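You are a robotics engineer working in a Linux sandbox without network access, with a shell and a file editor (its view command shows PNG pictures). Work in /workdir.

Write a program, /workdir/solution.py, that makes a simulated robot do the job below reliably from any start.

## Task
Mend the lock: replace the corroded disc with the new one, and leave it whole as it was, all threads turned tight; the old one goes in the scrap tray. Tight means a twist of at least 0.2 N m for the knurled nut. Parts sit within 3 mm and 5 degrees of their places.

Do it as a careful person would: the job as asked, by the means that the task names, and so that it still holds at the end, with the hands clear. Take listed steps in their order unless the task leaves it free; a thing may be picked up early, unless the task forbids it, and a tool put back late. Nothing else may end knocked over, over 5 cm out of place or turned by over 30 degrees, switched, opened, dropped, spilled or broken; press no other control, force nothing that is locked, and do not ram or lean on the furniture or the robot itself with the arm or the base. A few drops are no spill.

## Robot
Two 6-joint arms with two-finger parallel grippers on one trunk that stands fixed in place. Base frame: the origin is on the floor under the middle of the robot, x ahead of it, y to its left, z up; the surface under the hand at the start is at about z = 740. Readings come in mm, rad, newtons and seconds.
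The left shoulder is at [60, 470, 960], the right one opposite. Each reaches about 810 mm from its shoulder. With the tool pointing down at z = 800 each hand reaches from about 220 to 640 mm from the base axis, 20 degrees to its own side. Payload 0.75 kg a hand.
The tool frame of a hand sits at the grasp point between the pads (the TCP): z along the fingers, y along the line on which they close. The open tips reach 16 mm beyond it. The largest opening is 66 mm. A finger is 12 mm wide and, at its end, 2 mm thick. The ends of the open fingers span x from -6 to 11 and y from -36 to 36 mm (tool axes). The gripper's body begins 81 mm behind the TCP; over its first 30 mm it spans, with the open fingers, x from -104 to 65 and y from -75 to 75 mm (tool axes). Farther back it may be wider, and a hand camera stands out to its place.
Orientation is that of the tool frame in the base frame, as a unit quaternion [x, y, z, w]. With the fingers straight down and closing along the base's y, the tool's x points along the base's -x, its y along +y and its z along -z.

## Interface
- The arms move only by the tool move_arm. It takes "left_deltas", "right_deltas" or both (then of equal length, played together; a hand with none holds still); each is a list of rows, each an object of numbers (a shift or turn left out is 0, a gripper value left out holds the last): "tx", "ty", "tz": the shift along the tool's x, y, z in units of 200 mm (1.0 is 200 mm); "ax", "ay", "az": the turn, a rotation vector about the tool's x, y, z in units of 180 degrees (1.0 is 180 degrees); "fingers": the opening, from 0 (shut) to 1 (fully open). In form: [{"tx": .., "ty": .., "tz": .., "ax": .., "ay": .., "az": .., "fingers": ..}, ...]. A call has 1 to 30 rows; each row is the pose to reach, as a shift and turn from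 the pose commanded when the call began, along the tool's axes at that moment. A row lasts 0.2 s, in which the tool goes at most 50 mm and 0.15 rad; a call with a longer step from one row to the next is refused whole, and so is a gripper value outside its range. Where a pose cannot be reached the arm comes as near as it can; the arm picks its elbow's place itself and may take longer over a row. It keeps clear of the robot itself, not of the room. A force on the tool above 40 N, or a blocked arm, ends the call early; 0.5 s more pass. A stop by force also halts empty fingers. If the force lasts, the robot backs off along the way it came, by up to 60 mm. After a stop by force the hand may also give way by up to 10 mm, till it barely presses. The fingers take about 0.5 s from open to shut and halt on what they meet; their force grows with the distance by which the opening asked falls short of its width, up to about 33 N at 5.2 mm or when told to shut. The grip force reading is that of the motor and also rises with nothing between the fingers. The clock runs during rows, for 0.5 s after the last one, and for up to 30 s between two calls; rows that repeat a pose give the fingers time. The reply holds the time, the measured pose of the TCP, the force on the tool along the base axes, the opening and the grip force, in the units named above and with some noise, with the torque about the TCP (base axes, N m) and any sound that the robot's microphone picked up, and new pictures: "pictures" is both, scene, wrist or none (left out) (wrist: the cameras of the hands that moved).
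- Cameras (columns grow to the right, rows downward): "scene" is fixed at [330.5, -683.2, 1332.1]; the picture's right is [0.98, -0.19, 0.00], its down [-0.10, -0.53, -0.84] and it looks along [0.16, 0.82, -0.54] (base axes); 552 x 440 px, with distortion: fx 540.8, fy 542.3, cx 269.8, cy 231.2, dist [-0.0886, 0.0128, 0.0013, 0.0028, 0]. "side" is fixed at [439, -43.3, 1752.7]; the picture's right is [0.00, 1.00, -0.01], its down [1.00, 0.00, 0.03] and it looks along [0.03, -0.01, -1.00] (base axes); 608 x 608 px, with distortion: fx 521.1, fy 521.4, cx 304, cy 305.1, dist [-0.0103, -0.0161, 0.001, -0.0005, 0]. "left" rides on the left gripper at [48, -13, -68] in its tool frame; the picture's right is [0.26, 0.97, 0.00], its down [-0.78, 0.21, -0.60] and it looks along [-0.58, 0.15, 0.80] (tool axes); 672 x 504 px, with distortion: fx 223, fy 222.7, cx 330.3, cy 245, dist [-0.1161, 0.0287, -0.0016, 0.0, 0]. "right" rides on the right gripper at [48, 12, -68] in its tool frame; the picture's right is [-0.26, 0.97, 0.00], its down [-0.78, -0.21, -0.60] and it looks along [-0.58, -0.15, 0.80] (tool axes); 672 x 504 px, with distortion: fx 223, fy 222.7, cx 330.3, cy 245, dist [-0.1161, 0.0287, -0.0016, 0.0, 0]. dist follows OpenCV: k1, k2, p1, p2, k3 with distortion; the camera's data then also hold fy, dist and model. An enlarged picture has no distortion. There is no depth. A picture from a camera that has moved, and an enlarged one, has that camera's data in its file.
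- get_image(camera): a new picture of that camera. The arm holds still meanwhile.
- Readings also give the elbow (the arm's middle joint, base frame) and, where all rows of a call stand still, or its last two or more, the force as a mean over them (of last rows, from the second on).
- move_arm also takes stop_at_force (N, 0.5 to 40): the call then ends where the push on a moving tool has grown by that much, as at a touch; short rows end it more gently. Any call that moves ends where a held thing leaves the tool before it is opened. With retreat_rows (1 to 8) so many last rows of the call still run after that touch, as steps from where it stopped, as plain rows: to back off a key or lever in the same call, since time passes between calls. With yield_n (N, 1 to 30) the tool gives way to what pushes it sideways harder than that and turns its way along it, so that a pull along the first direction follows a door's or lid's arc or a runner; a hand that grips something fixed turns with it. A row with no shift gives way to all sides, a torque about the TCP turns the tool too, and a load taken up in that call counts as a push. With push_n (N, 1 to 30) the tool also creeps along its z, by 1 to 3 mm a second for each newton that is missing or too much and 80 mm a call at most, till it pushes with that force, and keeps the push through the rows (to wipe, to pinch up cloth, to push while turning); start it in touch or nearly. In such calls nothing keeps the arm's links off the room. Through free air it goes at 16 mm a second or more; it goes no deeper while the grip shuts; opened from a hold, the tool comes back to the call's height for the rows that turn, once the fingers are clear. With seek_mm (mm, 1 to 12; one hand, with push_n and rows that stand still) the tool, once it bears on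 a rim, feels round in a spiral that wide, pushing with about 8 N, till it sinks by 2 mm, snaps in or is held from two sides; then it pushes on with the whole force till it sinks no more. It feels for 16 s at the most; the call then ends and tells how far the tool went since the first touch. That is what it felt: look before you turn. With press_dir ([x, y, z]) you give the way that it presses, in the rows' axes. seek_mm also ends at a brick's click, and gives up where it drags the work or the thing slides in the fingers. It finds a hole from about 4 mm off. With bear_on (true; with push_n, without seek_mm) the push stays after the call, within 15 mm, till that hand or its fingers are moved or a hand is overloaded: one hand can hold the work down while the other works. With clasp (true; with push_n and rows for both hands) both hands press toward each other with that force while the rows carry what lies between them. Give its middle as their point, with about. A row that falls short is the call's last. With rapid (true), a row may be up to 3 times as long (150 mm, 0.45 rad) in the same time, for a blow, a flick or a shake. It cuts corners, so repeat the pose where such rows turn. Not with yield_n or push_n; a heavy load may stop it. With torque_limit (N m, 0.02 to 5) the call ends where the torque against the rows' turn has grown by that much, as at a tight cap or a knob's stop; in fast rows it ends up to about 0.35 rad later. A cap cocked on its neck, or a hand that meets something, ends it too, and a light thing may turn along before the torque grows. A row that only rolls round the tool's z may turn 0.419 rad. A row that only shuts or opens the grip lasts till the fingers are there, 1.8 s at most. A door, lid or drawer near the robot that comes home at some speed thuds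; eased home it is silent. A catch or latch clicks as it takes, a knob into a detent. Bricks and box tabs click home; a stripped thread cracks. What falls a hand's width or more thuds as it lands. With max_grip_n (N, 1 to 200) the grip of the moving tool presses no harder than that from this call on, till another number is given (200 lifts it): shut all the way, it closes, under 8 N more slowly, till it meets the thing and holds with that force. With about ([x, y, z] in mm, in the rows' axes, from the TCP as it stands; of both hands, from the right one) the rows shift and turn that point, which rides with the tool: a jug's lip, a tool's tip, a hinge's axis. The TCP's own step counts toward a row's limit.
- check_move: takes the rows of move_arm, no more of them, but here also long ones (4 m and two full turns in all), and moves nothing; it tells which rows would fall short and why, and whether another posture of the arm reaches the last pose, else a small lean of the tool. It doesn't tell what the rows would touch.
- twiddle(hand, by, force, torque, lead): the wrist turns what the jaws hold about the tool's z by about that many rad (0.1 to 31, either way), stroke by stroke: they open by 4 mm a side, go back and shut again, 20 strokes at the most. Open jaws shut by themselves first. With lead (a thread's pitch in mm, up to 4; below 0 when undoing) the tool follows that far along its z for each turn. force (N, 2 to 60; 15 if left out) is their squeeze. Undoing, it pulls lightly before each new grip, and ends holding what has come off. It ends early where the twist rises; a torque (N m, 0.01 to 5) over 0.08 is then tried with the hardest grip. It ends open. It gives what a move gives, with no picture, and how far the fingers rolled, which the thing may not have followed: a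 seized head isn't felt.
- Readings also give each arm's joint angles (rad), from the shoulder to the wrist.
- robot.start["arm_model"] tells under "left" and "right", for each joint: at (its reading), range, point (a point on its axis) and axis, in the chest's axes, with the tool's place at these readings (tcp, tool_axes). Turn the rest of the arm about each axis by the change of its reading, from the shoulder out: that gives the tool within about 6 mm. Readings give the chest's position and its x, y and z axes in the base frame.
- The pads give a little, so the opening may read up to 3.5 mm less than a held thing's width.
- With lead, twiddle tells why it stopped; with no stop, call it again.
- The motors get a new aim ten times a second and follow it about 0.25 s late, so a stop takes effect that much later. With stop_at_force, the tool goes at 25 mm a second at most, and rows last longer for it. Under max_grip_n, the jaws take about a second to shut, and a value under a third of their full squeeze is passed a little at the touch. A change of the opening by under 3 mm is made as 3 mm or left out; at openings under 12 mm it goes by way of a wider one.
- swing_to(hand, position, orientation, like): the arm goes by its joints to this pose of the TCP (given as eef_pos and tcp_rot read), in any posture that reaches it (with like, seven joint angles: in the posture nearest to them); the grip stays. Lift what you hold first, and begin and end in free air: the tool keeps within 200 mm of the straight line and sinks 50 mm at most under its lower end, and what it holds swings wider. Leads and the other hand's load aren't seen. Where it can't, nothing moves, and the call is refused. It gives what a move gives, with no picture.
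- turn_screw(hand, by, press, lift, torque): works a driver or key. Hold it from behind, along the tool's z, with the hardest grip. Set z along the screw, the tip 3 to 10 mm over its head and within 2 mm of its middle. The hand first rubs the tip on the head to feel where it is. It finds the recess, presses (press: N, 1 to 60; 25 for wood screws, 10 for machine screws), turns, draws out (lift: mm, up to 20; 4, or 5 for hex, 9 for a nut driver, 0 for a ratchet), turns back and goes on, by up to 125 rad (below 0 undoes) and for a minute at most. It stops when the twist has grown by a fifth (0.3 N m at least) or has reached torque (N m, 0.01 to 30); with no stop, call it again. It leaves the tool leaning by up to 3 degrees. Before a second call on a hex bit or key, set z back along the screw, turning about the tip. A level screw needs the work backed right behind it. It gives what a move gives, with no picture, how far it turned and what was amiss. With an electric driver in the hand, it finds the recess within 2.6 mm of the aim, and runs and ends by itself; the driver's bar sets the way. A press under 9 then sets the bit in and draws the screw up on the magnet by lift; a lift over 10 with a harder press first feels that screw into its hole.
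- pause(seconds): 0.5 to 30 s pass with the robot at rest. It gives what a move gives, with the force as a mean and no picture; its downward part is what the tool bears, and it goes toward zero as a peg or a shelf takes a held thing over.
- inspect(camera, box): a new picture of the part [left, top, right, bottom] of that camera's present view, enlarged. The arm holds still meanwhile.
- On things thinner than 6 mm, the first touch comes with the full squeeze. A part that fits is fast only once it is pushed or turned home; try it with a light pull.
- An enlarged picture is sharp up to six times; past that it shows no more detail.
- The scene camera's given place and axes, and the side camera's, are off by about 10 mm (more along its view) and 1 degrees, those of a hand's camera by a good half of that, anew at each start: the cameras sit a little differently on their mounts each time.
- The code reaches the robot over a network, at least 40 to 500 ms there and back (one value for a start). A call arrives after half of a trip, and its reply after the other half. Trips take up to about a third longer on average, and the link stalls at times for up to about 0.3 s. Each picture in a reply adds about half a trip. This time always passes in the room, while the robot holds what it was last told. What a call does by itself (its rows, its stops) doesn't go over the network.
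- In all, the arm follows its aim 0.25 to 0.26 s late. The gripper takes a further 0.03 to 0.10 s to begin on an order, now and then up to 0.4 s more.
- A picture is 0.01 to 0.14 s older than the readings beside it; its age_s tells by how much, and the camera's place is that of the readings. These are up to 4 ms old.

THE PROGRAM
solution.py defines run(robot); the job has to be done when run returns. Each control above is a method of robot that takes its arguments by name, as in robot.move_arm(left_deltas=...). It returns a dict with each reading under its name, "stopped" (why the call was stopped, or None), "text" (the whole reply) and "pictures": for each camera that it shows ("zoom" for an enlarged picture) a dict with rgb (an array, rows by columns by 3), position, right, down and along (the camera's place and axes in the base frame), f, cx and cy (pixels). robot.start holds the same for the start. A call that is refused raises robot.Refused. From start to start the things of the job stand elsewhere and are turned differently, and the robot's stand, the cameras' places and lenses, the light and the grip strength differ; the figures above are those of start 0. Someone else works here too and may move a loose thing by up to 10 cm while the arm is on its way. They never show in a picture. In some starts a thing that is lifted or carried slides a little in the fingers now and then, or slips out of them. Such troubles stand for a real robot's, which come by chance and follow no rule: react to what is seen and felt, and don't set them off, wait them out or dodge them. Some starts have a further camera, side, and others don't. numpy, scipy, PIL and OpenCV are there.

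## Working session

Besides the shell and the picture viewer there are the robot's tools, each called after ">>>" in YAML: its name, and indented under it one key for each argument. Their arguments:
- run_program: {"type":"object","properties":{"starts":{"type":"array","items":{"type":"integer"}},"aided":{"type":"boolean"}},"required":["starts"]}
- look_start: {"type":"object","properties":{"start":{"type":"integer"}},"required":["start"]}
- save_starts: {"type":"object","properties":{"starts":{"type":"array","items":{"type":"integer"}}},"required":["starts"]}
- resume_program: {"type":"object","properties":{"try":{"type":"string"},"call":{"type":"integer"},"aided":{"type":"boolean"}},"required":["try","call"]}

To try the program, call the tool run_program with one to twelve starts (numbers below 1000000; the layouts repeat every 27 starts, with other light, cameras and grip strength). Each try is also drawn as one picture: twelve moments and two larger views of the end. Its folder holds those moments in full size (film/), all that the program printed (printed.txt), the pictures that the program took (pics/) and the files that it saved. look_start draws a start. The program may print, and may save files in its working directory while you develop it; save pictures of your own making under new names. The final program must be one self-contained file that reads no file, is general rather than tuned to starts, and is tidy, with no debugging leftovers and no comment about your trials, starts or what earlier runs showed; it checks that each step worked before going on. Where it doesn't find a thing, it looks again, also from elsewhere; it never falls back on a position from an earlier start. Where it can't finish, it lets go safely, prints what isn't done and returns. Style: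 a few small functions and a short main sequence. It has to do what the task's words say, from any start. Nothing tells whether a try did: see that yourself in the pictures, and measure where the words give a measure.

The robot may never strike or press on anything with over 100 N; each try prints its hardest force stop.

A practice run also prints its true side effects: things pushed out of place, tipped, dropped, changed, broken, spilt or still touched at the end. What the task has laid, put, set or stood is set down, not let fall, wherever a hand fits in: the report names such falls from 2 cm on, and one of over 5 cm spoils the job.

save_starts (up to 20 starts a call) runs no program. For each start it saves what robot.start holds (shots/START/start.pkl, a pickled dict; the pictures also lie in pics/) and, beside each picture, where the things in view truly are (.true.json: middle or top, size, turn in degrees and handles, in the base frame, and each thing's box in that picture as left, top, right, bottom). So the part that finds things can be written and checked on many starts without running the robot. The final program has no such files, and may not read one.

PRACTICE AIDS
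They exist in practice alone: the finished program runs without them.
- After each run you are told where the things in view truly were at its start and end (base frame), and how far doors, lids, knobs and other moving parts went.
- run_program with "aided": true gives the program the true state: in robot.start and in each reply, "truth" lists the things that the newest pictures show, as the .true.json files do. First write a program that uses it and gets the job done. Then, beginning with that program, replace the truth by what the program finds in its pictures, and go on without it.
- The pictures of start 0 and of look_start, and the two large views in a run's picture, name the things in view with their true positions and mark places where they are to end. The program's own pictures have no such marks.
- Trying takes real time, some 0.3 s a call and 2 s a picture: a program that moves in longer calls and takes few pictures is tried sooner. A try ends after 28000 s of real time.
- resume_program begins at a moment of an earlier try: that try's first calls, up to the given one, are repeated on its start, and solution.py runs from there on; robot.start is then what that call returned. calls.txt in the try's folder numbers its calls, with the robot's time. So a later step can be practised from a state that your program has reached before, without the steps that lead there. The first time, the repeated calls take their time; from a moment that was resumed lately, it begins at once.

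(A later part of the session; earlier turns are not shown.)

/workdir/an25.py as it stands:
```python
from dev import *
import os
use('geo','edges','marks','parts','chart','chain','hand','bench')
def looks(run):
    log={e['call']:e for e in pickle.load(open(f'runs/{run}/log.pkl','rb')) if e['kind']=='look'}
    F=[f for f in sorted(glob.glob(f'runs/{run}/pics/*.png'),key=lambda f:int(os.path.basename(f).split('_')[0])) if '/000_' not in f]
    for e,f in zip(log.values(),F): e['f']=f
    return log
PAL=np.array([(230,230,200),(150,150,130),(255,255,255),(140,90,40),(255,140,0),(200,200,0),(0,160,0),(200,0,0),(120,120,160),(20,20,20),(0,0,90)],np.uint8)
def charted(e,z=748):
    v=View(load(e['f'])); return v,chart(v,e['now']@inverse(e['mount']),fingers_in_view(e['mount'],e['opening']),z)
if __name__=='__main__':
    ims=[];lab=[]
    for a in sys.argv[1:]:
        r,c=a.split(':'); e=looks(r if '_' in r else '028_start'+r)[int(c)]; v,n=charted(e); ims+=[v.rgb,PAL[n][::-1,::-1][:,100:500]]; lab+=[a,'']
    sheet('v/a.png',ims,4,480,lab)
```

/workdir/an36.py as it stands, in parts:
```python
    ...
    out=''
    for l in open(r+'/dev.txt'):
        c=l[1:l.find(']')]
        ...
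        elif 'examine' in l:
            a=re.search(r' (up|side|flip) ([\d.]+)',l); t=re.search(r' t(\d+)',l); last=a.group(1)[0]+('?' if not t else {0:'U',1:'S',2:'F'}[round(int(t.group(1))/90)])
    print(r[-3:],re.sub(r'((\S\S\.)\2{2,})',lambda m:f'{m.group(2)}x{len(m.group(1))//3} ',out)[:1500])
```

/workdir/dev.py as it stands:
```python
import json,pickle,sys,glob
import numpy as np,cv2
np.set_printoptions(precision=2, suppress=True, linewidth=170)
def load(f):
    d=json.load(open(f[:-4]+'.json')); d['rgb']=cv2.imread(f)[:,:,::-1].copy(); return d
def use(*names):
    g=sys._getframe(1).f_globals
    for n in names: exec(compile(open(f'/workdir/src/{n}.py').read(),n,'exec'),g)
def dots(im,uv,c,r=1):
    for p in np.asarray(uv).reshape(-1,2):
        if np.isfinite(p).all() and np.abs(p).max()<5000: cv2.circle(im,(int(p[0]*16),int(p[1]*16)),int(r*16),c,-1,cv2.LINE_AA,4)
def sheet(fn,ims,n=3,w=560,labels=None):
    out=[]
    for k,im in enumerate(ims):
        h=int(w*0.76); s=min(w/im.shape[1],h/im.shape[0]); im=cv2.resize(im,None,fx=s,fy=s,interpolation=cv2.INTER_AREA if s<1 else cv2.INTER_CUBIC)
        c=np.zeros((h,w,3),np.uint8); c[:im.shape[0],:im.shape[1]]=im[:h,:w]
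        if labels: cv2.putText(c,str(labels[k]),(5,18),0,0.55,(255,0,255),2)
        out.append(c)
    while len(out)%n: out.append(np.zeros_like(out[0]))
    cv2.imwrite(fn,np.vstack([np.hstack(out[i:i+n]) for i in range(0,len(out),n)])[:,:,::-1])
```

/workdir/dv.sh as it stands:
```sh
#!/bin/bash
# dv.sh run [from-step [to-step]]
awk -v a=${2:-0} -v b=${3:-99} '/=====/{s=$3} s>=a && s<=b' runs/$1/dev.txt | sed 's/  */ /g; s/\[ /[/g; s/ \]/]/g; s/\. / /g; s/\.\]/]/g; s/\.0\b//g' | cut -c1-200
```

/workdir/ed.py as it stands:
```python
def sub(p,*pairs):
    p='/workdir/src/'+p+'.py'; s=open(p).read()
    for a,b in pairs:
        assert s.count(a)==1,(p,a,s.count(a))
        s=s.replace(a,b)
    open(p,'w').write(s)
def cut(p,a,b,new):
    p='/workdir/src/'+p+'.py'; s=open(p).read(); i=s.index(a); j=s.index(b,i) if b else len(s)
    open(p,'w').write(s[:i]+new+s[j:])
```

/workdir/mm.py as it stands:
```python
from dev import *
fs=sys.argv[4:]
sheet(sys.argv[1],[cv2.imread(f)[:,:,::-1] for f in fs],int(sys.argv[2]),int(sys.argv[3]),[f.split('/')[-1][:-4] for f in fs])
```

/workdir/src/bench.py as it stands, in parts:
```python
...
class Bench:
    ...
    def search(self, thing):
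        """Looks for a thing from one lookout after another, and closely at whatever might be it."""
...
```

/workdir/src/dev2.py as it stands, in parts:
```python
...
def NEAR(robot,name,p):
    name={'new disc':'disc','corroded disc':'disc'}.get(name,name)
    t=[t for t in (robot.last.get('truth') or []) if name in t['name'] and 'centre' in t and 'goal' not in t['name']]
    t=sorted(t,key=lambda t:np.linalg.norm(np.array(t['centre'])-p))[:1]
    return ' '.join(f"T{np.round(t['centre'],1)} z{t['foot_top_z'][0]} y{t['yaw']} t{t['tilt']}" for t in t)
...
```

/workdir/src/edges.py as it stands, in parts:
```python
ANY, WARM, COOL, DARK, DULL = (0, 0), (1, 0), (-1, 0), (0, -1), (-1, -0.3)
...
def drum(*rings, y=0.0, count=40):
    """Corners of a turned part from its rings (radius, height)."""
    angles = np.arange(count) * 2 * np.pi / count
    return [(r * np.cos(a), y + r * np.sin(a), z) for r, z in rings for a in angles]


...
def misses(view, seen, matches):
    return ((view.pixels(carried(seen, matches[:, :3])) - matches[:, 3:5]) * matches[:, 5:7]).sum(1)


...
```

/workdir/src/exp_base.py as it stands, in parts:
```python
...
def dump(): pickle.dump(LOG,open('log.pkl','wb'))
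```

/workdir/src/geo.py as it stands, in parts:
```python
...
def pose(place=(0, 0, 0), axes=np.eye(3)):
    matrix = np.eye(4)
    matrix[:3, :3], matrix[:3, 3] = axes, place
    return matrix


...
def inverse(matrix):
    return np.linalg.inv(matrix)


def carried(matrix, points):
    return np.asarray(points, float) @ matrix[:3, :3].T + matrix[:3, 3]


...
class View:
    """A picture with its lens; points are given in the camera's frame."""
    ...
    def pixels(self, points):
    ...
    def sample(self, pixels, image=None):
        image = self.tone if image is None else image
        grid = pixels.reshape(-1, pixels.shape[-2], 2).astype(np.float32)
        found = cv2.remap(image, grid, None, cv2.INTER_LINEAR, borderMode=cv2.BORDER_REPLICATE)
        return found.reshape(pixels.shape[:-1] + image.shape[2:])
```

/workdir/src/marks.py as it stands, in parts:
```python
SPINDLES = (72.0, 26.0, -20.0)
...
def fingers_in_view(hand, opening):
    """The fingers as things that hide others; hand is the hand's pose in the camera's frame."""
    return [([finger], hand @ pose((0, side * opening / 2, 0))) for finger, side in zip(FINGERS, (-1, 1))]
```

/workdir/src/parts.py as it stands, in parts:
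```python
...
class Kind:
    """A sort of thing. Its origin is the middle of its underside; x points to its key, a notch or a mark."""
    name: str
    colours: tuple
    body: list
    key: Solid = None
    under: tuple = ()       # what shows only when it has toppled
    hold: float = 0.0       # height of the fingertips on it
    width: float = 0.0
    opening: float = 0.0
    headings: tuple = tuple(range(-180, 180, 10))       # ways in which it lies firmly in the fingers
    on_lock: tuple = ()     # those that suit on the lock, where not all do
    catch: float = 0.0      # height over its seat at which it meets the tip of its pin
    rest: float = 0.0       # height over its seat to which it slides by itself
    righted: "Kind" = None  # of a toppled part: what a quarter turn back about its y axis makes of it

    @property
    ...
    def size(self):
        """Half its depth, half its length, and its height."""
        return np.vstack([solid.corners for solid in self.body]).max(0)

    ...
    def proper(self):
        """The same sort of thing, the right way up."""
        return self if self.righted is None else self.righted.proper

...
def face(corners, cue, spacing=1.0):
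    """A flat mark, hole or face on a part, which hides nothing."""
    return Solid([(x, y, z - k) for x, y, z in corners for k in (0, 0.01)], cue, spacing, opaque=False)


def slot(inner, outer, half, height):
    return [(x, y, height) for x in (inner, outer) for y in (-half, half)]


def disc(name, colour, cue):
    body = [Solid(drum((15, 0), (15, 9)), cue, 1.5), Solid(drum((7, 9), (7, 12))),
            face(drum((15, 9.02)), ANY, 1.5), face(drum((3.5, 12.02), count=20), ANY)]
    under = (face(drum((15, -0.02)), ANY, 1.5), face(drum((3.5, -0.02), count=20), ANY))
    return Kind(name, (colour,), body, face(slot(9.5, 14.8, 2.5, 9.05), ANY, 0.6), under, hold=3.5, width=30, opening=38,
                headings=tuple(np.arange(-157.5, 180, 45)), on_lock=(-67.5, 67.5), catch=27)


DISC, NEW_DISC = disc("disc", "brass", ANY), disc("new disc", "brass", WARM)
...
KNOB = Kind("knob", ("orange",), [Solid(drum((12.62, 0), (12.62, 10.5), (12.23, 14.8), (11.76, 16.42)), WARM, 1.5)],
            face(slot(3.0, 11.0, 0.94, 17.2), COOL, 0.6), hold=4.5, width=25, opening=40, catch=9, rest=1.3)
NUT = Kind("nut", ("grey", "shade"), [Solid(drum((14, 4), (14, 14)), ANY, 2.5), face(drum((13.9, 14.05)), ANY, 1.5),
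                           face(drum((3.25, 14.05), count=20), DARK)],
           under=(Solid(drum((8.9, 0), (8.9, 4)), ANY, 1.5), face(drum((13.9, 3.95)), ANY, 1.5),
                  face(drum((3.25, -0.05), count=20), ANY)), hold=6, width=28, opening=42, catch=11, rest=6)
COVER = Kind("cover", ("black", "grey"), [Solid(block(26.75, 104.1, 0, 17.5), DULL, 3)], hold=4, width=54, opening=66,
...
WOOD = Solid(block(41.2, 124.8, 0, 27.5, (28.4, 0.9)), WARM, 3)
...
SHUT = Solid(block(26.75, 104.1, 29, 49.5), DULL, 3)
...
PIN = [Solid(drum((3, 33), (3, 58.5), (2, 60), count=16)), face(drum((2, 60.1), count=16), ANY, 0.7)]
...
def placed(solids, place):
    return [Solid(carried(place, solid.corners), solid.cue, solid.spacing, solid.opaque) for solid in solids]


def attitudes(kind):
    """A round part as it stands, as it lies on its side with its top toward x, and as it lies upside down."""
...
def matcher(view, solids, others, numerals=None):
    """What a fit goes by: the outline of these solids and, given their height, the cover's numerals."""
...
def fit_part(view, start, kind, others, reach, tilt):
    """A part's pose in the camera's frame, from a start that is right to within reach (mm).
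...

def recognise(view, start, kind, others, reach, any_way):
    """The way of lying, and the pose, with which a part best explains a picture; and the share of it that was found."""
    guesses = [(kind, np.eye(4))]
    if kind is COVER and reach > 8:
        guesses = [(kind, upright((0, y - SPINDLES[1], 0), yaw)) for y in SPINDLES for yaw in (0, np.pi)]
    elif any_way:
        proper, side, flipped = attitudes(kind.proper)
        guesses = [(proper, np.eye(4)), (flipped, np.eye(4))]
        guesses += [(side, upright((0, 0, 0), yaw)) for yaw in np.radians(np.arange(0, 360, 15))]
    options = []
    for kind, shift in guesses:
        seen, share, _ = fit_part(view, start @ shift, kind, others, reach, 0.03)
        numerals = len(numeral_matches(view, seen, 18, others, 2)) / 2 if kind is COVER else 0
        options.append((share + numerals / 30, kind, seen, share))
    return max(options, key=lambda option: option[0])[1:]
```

```bash
cd /workdir; cat > ds.py <<'E'
# dataset of examine pictures with the true attitude
from an25 import *
import re
def build(pattern):
    D=[]
    for r in sorted(glob.glob(f'runs/{pattern}')):
        L=looks(r[5:]); lines={}
        for l in open(r+'/dev.txt'):
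            if ' examine ' in l: lines[int(l[1:l.find(']')])]=l
        for c,e in L.items():
            if 'what' not in e or 'f' not in e: continue
            eye=e['now']@inverse(e['mount']); p=(eye@e['start'])[:3,3]; name={'new disc':'disc','corroded disc':'disc'}.get(e['what'],e['what'])
            T=[t for t in (e['truth'] or []) if name in t['name'] and 'centre' in t and 'goal' not in t['name']]
            t=min(T,key=lambda t:np.linalg.norm(np.array(t['centre'])[:2]-p[:2]),default=None)
            if t is not None and np.linalg.norm(np.array(t['centre'])[:2]-p[:2])>30: t=None
            a=re.search(r' (up|side|flip) ([\d.]+)',lines[c])
            D.append(dict(run=r[5:],call=c,f=e['f'],what=e['what'],start=e['start'],eye=eye,mount=e['mount'],opening=e['opening'],lock=e['lock'],shut=e['shut'],t=t,said=a.group(1),share=float(a.group(2)),dist=e['start'][2,3],
                true='?' if t is None else 'USF'[round(t['tilt']/90)],height=(eye[2,3]-p[2])))
    return D
if __name__=='__main__':
    D=build('032_*'); pickle.dump(D,open('/tmp/ds.pkl','wb'))
    from collections import Counter
    C=Counter((d['what'],d['true'],'far' if d['height']>220 else 'near',d['said']) for d in D)
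    for k in sorted(C): print(k,C[k])
E
python3 ds.py; cat > an37.py <<'E'
from ds import *
D=pickle.load(open('/tmp/ds.pkl','rb')); rng=np.random.default_rng(int(sys.argv[2]) if len(sys.argv)>2 else 0); ims=[];lab=[]
for a in 'UFS':
    for far in (1,0):
        S=[d for d in D if d['what']==sys.argv[1] and d['true']==a and (d['height']>220)==far]
        for k in rng.permutation(len(S))[:3]:
            d=S[k]; v=View(load(d['f'])); c=v.pixels(carried(d['start'],[(0,0,7)]))[0]; r=v.focal[0]/d['dist']*32
            ims.append(cv2.getRectSubPix(v.rgb,(int(2*r),int(1.52*r)),tuple(map(float,c)))); lab.append(f"{d['run'][-3:]}:{d['call']} {a} {d['said']} {d['share']}")
sheet('v/a.png',ims,6,320,lab)
E
python3 an37.py "new disc"; cp v/a.png v/b.png; python3 an37.py knob
```

```text
('knob', '?', 'far', 'flip') 5
('knob', '?', 'far', 'up') 4
('knob', '?', 'near', 'flip') 10
('knob', '?', 'near', 'up') 22
('knob', 'F', 'far', 'flip') 4
('knob', 'F', 'far', 'up') 10
('knob', 'F', 'near', 'flip') 8
('knob', 'F', 'near', 'up') 62
('knob', 'S', 'far', 'side') 30
('knob', 'S', 'near', 'side') 66
('knob', 'U', 'far', 'flip') 6
('knob', 'U', 'far', 'up') 20
('knob', 'U', 'near', 'flip') 34
('knob', 'U', 'near', 'up') 48
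('new disc', '?', 'far', 'flip') 21
('new disc', '?', 'far', 'side') 10
('new disc', '?', 'far', 'up') 85
('new disc', '?', 'near', 'flip') 11
('new disc', '?', 'near', 'up') 5
('new disc', 'F', 'far', 'flip') 9
('new disc', 'F', 'near', 'flip') 20
('new disc', 'S', 'far', 'side') 105
('new disc', 'S', 'near', 'side') 213
('new disc', 'U', 'far', 'flip') 91
('new disc', 'U', 'far', 'up') 17
('new disc', 'U', 'near', 'flip') 504
('new disc', 'U', 'near', 'up') 68
('nut', '?', 'far', 'flip') 11
('nut', '?', 'far', 'side') 146
('nut', '?', 'far', 'up') 19
('nut', '?', 'near', 'flip') 15
('nut', '?', 'near', 'side') 6
('nut', '?', 'near', 'up') 3
('nut', 'F', 'far', 'flip') 9
('nut', 'F', 'far', 'up') 2
('nut', 'F', 'near', 'flip') 16
('nut', 'F', 'near', 'up') 4
('nut', 'S', 'far', 'side') 27
('nut', 'S', 'near', 'side') 55
('nut', 'U', 'far', 'up') 23
('nut', 'U', 'near', 'up') 53
```

View /workdir/v/b.png

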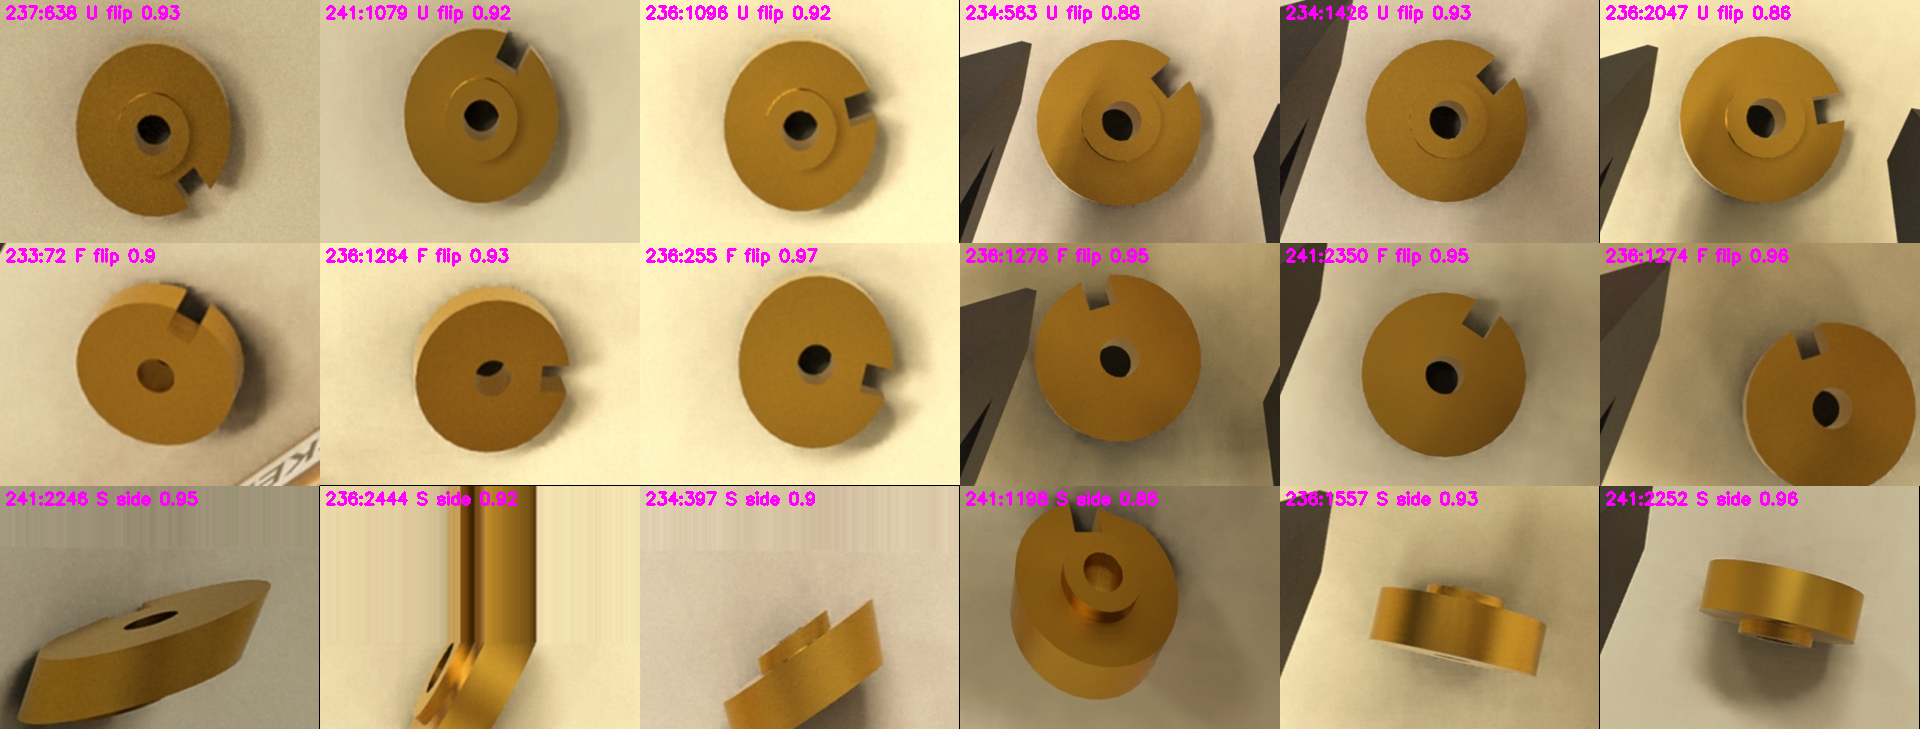

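View /workdir/v/a.png

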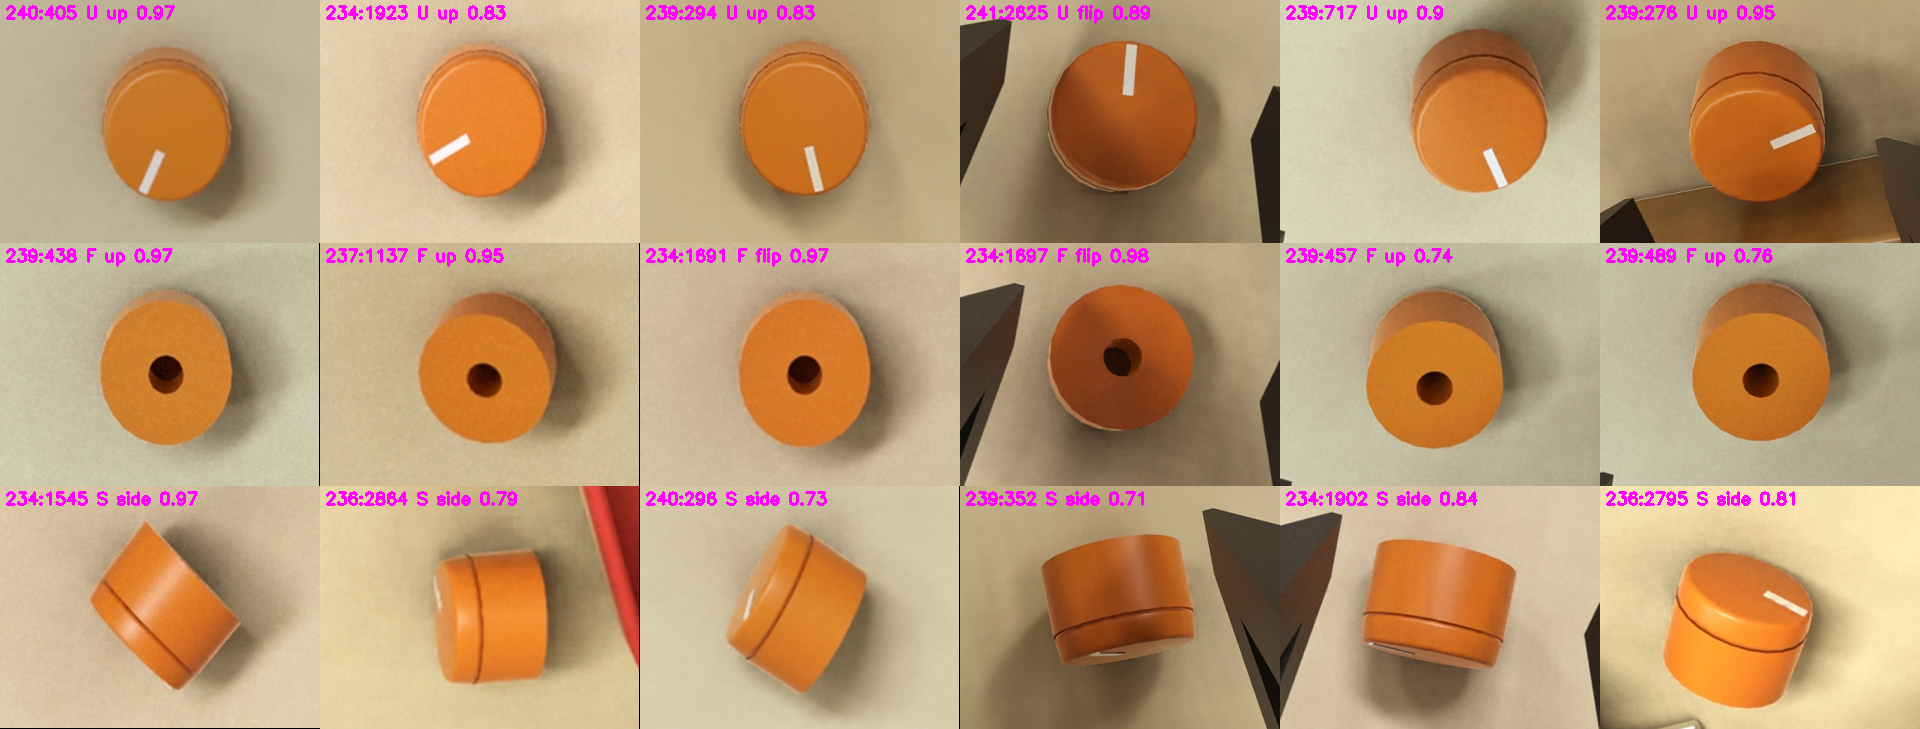

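```bash
cd /workdir; python3 - <<'E'
from ed import *
sub('parts',("face(slot(3.0, 11.0, 0.94, 17.2), COOL, 0.6), hold=4.5,","face(slot(3.0, 11.0, 0.94, 17.2), COOL, 0.6),\n            (face(drum((3.2, -0.05), count=20), DARK), face(drum((12.7, 11.4)), ANY, 1.5)), hold=4.5,"))
E
cat > an38.py <<'E'
from ds import *
D=pickle.load(open('/tmp/ds.pkl','rb')); rng=np.random.default_rng(0); out=[]
K={'knob':(KNOB,2,3.2),'nut':(NUT,2,8.9),'new disc':(NEW_DISC,0,7.0)}
for what,(kind,att,r) in K.items():
    for a in 'UF':
        for far in (1,0):
            S=[d for d in D if d['what']==what and d['true']==a and (d['height']>220)==far]
            for k in rng.permutation(len(S))[:25]:
                d=S[k]; v=View(load(d['f'])); A=attitudes(kind)[att]
                seen,share,_=fit_part(v,d['start'],A,fingers_in_view(d['mount'],d['opening']),14,0.03)
                ang=np.radians(np.arange(0,360,3)); rad=np.arange(0,14,0.2)
                pts=np.stack([np.outer(np.cos(ang),rad),np.outer(np.sin(ang),rad),np.full((len(ang),len(rad)),A.size[2])],-1)
                out.append((what,a,far,share,d['run'],d['call'],v.sample(v.pixels(carried(seen,pts)))))
pickle.dump(out,open('/tmp/pol.pkl','wb'))
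E
time python3 an38.py; cat > an39.py <<'E'
import pickle,numpy as np,cv2
np.set_printoptions(precision=1,suppress=True,linewidth=200)
O=pickle.load(open('/tmp/pol.pkl','rb')); R={'knob':3.2,'nut':8.9,'new disc':7.0}
def feat(p,r,q):
    p=cv2.blur(p,(1,7)); g=np.linalg.norm(p[:,3:]-p[:,:-3],axis=2); rad=np.arange(g.shape[1])*0.2+0.3
    return np.percentile(g[:,np.abs(rad-r)<1.05].max(1),q)
for what,r in R.items():
  for q in (50,70):
    for a in 'UF':
        for far in (1,0):
            f=np.sort([feat(o[6],r,q) for o in O if o[:3]==(what,a,far) and o[3]>0.6]); print(what,q,a,'far' if far else 'near',len(f),f[:4],np.median(f).round(1),f[-4:])
E
python3 an39.py
```

```text
knob 50 U far 19 [1.1 1.2 1.2 1.2] 2.0 [2.7 2.8 2.9 3.1]
knob 50 U near 9 [2.9 3.4 3.5 3.8] 3.8 [3.8 4.3 4.3 4.5]
knob 50 F far 14 [ 99.7  99.8 101.  101.1] 105.6 [107.9 108.2 108.3 108.8]
knob 50 F near 25 [74.3 77.1 79.1 85.5] 109.7 [120.6 122.8 127.8 153.7]
knob 70 U far 19 [1.3 1.4 1.4 1.5] 2.5 [3.5 3.6 3.7 4.1]
knob 70 U near 9 [3.9 4.1 4.7 5.1] 5.1 [5.4 5.6 5.6 6.5]
knob 70 F far 14 [116.  120.1 126.3 132.9] 142.6 [144.5 144.6 147.7 148.1]
knob 70 F near 25 [ 89.7 101.9 116.5 122.5] 130.1 [138.3 140.4 141.2 165. ]
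nut 50 U far 5 [1.1 1.2 1.2 1.2] 1.2 [1.2 1.2 1.2 1.6]
nut 50 U near 0 [] nan []
nut 50 F far 11 [ 3.5  4.2  9.9 13.8] 18.7 [24.4 30.3 34.9 36.1]
nut 50 F near 20 [4.3 4.4 4.5 4.6] 8.1 [22.3 23.  25.1 25.3]
nut 70 U far 5 [1.3 1.4 1.4 1.4] 1.4 [1.4 1.4 1.4 2.1]
nut 70 U near 0 [] nan []
nut 70 F far 11 [15.2 15.3 15.7 22.4] 28.8 [35.  45.6 48.3 53.4]
nut 70 F near 20 [11.4 14.6 16.1 18.2] 34.4 [54.  57.4 61.1 63.3]
new disc 50 U far 25 [11.7 13.  14.  14.3] 18.1 [20.1 20.2 20.9 22.9]
new disc 50 U near 25 [ 4.4  4.8  5.6 11.1] 12.3 [14.5 15.6 15.9 16.5]
new disc 50 F far 9 [1.  1.  1.5 1.6] 1.6 [1.7 2.2 2.3 2.5]
new disc 50 F near 20 [1.2 1.3 1.4 1.4] 2.2 [2.9 3.3 3.5 4.7]
new disc 70 U far 25 [18.5 19.  20.8 20.9] 22.4 [25.1 25.6 26.3 34.3]
new disc 70 U near 25 [ 8.8 13.5 14.4 15.6] 17.7 [22.  22.1 29.5 32.6]
new disc 70 F far 9 [1.1 1.2 1.8 1.8] 2.0 [2.1 2.6 2.8 3. ]
new disc 70 F near 20 [1.6 1.7 1.7 2.1] 2.6 [ 3.4  3.8  4.8 14.9]
real	1m2.627s
user	1m0.512s
sys	0m3.466s
numpy/_core/fromnumeric.py:3860: RuntimeWarning: Mean of empty slice.
  return _methods._mean(a, axis=axis, dtype=dtype,
numpy/_core/_methods.py:144: RuntimeWarning: invalid value encountered in scalar divide
  ret = ret.dtype.type(ret / rcount)
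```

```bash
cd /workdir; python3 - <<'E'
from ed import *
sub('parts',
("    under: tuple = ()       # what shows only when it has toppled\n","    under: tuple = ()       # what shows only when it has toppled\n    rings: tuple = (0, 0)   # radius of a hub or bore that tells its top, or its underside, from the other\n"),
("ANY, 0.6), under, hold=3.5,","ANY, 0.6), under, (7, 0), hold=3.5,"),
("face(drum((12.7, 11.4)), ANY, 1.5)), hold=4.5,","face(drum((12.7, 11.4)), ANY, 1.5)), (0, 3.2), hold=4.5,"),
("face(drum((3.25, -0.05), count=20), ANY)), hold=6,","face(drum((3.25, -0.05), count=20), ANY)), rings=(0, 8.9), hold=6,"),
("""        guesses = [(proper, np.eye(4)), (flipped, np.eye(4))]
""","""        ringed, plain = (proper, flipped) if proper.rings[0] else (flipped, proper)
        seen = fit_part(view, start, ringed, others, reach, 0.03)[0]
        guesses = [(ringed if shows_ring(view, seen, max(kind.rings), ringed.size[2]) else plain, np.eye(4))]
"""),
("def recognise(",'''def shows_ring(view, seen, radius, height):
    """Whether an edge runs along a fair share of this circle on a part."""
    circles = np.reshape(drum(*[(r, height) for r in radius + np.arange(-1.3, 1.4, 0.2)], count=120), (-1, 120, 3))
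    tones = cv2.blur(view.sample(view.pixels(carried(seen, circles))), (7, 1))
    return np.percentile(np.linalg.norm(tones[3:] - tones[:-3], axis=2).max(0), 70) > 8.5


def recognise('''))
E
cat > an40.py <<'E'
from ds import *
import time
from multiprocessing import Pool
D=pickle.load(open('/tmp/ds.pkl','rb')); rng=np.random.default_rng(1); J=[]
K={'knob':KNOB,'nut':NUT,'new disc':NEW_DISC}
def lockm(d):
    S=[WOOD,SHUT]+sum([placed(PIN,pose((0,y,0))) for y in SPINDLES],[]); return [(S,d['lock'])]
def job(d):
    v=View(load(d['f'])); o=fingers_in_view(d['mount'],d['opening'])+lockm(d); t=time.time()
    k,seen,share=recognise(v,d['start'],K[d['what']],o,14,True); Q=d['eye']@seen
    return dict(d,new='U' if k.righted is None else 'S' if k.oblong else 'F',nshare=share,Q=Q,seen=seen,time=time.time()-t)
for what in K:
    for a in 'UFS?':
        S=[d for d in D if d['what']==what and d['true']==a and d['height']>220]
        J+=[S[k] for k in rng.permutation(len(S))[:22 if a in 'S?' else 10]]
with Pool(2) as p: O=p.map(job,J)
pickle.dump(O,open('/tmp/o40.pkl','wb'))
for what in K:
    for a in 'UFS?': print(what,a,' '.join(f"{o['new']}{o['nshare']*100:.0f}" for o in sorted(O,key=lambda o:o['nshare']) if (o['what'],o['true'])==(what,a)))
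print(np.mean([o['time'] for o in O]))
E
time OMP_NUM_THREADS=1 python3 an40.py
```

```text
knob U U78 U80 U82 U85 U85 U85 U88 U90 U95 U97
knob F F82 F88 F88 F92 F93 F94 F95 F95 F95 F96
knob S S62 S64 S64 S69 S71 S72 S72 S73 S73 S74 S76 S76 S77 S77 S78 S78 S78 S79 S85 S85 S89 S94
knob ? F85 F85 F85 F87 F90 F90 F93 F96 F96
nut U U77 U79 U80 U81 U87 U87 U88 U88 U88 U89
nut F F66 F70 F71 F72 F73 F76 F77 F77 F85 F85
nut S S34 S61 S63 S67 S70 S72 S74 S75 S76 S78 S80 S81 S82 S82 S82 S84 S84 S85 S85 S85 S85 S87
nut ? U0 S3 S4 S6 S7 S8 S9 S10 S12 S13 S15 S16 S36 S38 S40 S44 S45 S53 S57 S58 F76 F78
new disc U U84 U84 U85 U86 U87 U89 U89 U91 U93 U96
new disc F F90 F92 F93 F93 F93 F96 F97 F97 F99
new disc S S83 S84 S84 S85 S86 S86 S87 S87 S87 S87 S88 S88 S88 S88 S89 S89 S90 S90 S90 S90 S90 S94
new disc ? F0 F0 F0 U0 F0 F0 F0 F0 U0 U0 F0 U0 U0 F0 F0 F0 F0 F18 F19 F19 S22 F97
4.5956304689471645
real	7m28.643s
user	12m49.564s
sys	0m45.445s
```

```bash
cd /workdir; f(){ ./dv.sh 032_start$1 | awk -F'[][]' -v a=$2 -v b=$3 '$2>=a && $2<=b' | grep -v " sight" | cut -c1-140; echo; }; f 233 72 89; f 233 109 112;  f 239 1025 1043; f 239 1255 1271; f 238 735 756; f 241 2955 2971
```

```text
[72] examine new disc flip 0.9 [-0.3 1.7 2.6] [-0.1 -0.5 -0] at [399.7 9.7 740.8] 0 T[396 11 746] z740 y-160 t180
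[78] examine new disc flip 0.96 [-7.7 11.3 2.6] [1.4 0.1 0] at [392 21 743.4] -180 T[396 11 746] z740 y-160 t180
[80] examine new disc flip 0.95 [0.5 -0.4 -0.8] [1.4 0.2 0] at [392.5 20.6 742.6] -180 T[396 11 746] z740 y-160 t180
[84] landed [-0 3.6 1.4]
[88] load new disc 0.91 1 [2.4 0 0.5] [1 0.1 -0] w 26.6
[88] park new disc 2 (array([340 , -240 , 738.3]), np.float64(-59))
[88] TROUBLE the right arm does not reach [370 -98 835]
[89] park new disc 2 (array([340 , -240 , 738.3]), np.float64(-59))
[89] TROUBLE the right arm does not reach [370 -98 835]

[109] DROP knob [315.8 181.3 833.3]
[112] TROUBLE the left arm refused a move: row 1 steps farther than a row can; nothing moved

[1025] examine nut side 0.73 [-3 0.8 -6.2] [1.4 -0.3 0.3] at [304.4 350.4 727.7] -100.4 T[314 351 753] z735 y168 t90
[1027] examine nut side 0.51 [2.9 -0.6 -0.1] [2.2 -0.4 0.1] at [307.3 349.7 727.5] -100.2 T[314 351 753] z735 y168 t90
[1031] candidate nut 0.77 [308 352] was [304.4 350.4]
[1032] examine nut side 0.85 [-0.7 -2.5 -5.8] [0.2 -0.1 -0.6] at [307.3 349.5 733.8] -100.9 T[314 351 753] z735 y168 t90
[1036] examine nut side 0.61 [0.6 0 -5.3] [1.6 -0.3 0.2] at [307.9 349.5 728.5] -100.7 T[314 351 753] z735 y168 t90
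[1038] examine nut side 0.49 [0.3 0.2 -2.7] [2 -0.4 0.8] at [308.2 349.7 725.8] -99.9 T[314 351 753] z735 y168 t90
[1042] candidate nut 0.78 [308 352] was [307.9 349.5]
[1043] examine nut side 0.84 [-0.5 -2.6 -5] [0.1 -0.1 -0.1] at [307.5 349.4 734.6] -100.8 T[314 351 753] z735 y168 t90
[1043] TROUBLE the nut can't be taken

[1258] candidate nut 0.54 [450 426] was [685.8 280.9]
[1259] examine nut flip 0.19 [-7 -16.2 -7] [-0.9 0.3 -0] at [443 409.8 732.6] -72.2 T[244 146 747] z740 y-65 t180
[1259] candidate nut 0.5 [482 488] was [685.8 280.9]
[1260] examine nut up 0 [-2.3 -11.8 -2.3] [0 -0 -0] at [479.7 476.2 737.3] -72.2 T[244 146 747] z740 y-65 t180
[1260] candidate nut 0.45 [464 462] was [685.8 280.9]
[1261] examine nut flip 0.06 [-7.3 -17 -6.8] [-0.1 0 -0] at [456.7 445 732.8] -72.2 T[244 146 747] z740 y-65 t180
[1261] candidate nut 0.39 [510 118] was [685.8 280.9]
[1262] examine nut side 0.49 [-9.7 5.4 7.5] [-0.4 -0.5 74.5] at [500.3 123.4 747.1] 2.3 T[244 146 747] z740 y-65 t180
[1262] candidate nut 0.53 [466 -64] was [685.8 280.9]
[1263] examine nut side 0.48 [7.7 16.1 -5.2] [0.1 -0.2 179.6] at [473.7 -47.9 734.4] 107.5 T[244 146 747] z740 y-65 t180
[1266] candidate nut 0.67 [490 516] was [685.8 280.9]
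[1267] examine nut up 0 [-11.1 0.1 -5.8] [0 -0 -0] at [478.9 516.1 733.8] -72.2 T[244 146 747] z740 y-65 t180
[1267] candidate nut 0.6 [470 460] was [685.8 280.9]
[1268] examine nut up 0 [-11.7 9.7 5.8] [-0 0 -0] at [458.3 469.7 745.4] -72.2 T[244 146 747] z740 y-65 t180
[1268] candidate nut 0.62 [412 434] was [685.8 280.9]
[1269] examine nut side 0.14 [2.9 -13.5 -6.3] [0.3 -0.3 -119.7] at [414.9 420.5 733.3] 168.1 T[244 146 747] z740 y-65 t180
[1269] candidate nut 0.59 [480 484] was [685.8 280.9]
[1270] examine nut up 0 [-4.3 9.6 5.8] [0 -0 0] at [475.7 493.6 745.4] -72.2 T[244 146 747] z740 y-65 t180
[1270] candidate nut 0.75 [244 132] was [685.8 280.9]
[1271] examine nut flip 0.85 [-3.1 6.4 -1] [-0.8 0.1 0] at [240.9 138.4 738.6] -72.2 T[244 146 747] z740 y-65 t180
[1271] TROUBLE the nut can't be taken

[738] set down nut [1.7 0.5 -6.9] [-5.6 -3.3 6.6]
[745] candidate nut 0.62 [206 -110] was [341.7 -227.5]
[746] examine nut side 0.07 [-2.6 -0.5 0.7] [-0.1 0 -120.5] at [203.4 -110.5 741.8] -1.1 T[337 -220 753] z735 y-148 t90
[746] candidate nut 0.6 [204 -150] was [341.7 -227.5]
[747] examine nut side 0.08 [-1.9 -9.2 -0.9] [-0.1 0.1 -120.4] at [202.1 -159.2 740.2] -1 T[337 -220 753] z735 y-148 t90
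[747] candidate nut 0.57 [204 -192] was [341.7 -227.5]
[748] examine nut side 0.06 [-2.3 -3.8 0.1] [0 0 90.3] at [201.7 -195.8 741.2] -150.2 T[337 -220 753] z735 y-148 t90
[748] candidate nut 0.61 [206 -78] was [341.7 -227.5]
[749] examine nut side 0.06 [-5 -10.9 5.1] [0 -0.1 150.9] at [201 -88.9 746.2] -89.7 T[337 -220 753] z735 y-148 t90
[749] candidate nut 0.63 [206 -50] was [341.7 -227.5]
[750] examine nut side 0.06 [-5.1 1.7 3.9] [0 0 149.6] at [200.9 -48.3 745] -91 T[337 -220 753] z735 y-148 t90
[753] candidate nut 0.61 [456 -114] was [341.7 -227.5]
[754] examine nut side 0.38 [-4.8 0.9 0.6] [0.4 0.1 -26.6] at [451.2 -113.1 741.8] 92.9 T[337 -220 753] z735 y-148 t90
[754] candidate nut 0.36 [498 -64] was [341.7 -227.5]
[755] examine nut side 0.59 [-7.9 -1.9 -6] [-0.4 -0.7 61.2] at [490.1 -65.9 763.5] -179.4 T[337 -220 753] z735 y-148 t90
[755] grasp nut left inf -179 0.4
[755] TROUBLE no hand gets at the nut

[2956] examine knob up 0.81 [-0.1 -1.1 0.9] [0.3 -0.7 60.7] at [339.9 168.9 742] 110.4 
[2956] grasp knob left 0.1 -50 0.1
[2961] examine knob up 0.74 [0.2 1 -1] [-0.4 -0.3 -43.8] at [340.1 169.9 741] 66.6 
[2966] examine knob up 0.76 [0.1 -0.6 0.5] [-0.7 -0.7 72.8] at [340.3 169.4 741.5] 139.4 
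[2966] grasp knob left 0.1 -51 0.1
[2971] examine knob up 0.81 [-0.7 0.9 1.8] [-1.4 0.2 85.1] at [339.6 170.2 743.3] -135.5 
[2971] TROUBLE the knob can't be taken
```

```bash
cd /workdir; python3 mm.py v/a.png 4 420 $(for c in 1025 1027 1032 1038; do ls runs/032_start239/d${c}_*.jpg | tail -1; done); cat > an41.py <<'E'
from ds import *
O=pickle.load(open('/tmp/o40.pkl','rb')); ims=[]; lab=[]
K={'knob':KNOB,'nut':NUT,'new disc':NEW_DISC}
for what in ('knob','nut'):
  for o in [o for o in sorted(O,key=lambda o:o['nshare']) if o['what']==what and o['true']=='S'][:8:2]:
    v=View(load(o['f'])); A=attitudes(K[what])[1]; m=matcher(v,A.solids,fingers_in_view(o['mount'],o['opening']))(o['seen'],3); im=v.rgb.copy()
    ok=(m[:,7]>0)&(np.abs(misses(v,o['seen'],m))<1.5); uv=v.pixels(carried(o['seen'],m[:,:3])); dots(im,uv[ok],(0,255,0)); dots(im,uv[~ok],(0,0,255))
    c=uv.mean(0); r=v.focal[0]/o['dist']*26; ims.append(cv2.getRectSubPix(im,(int(2*r),int(1.52*r)),tuple(map(float,c)))); lab.append(f"{o['nshare']:.2f} z{o['Q'][2,3]:.0f}")
sheet('v/b.png',ims,4,420,lab)
a=cv2.imread('v/a.png'); b=cv2.imread('v/b.png'); cv2.imwrite('v/a.png',np.vstack([a,b]))
E
python3 an41.py
```

```text
(no output)
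```

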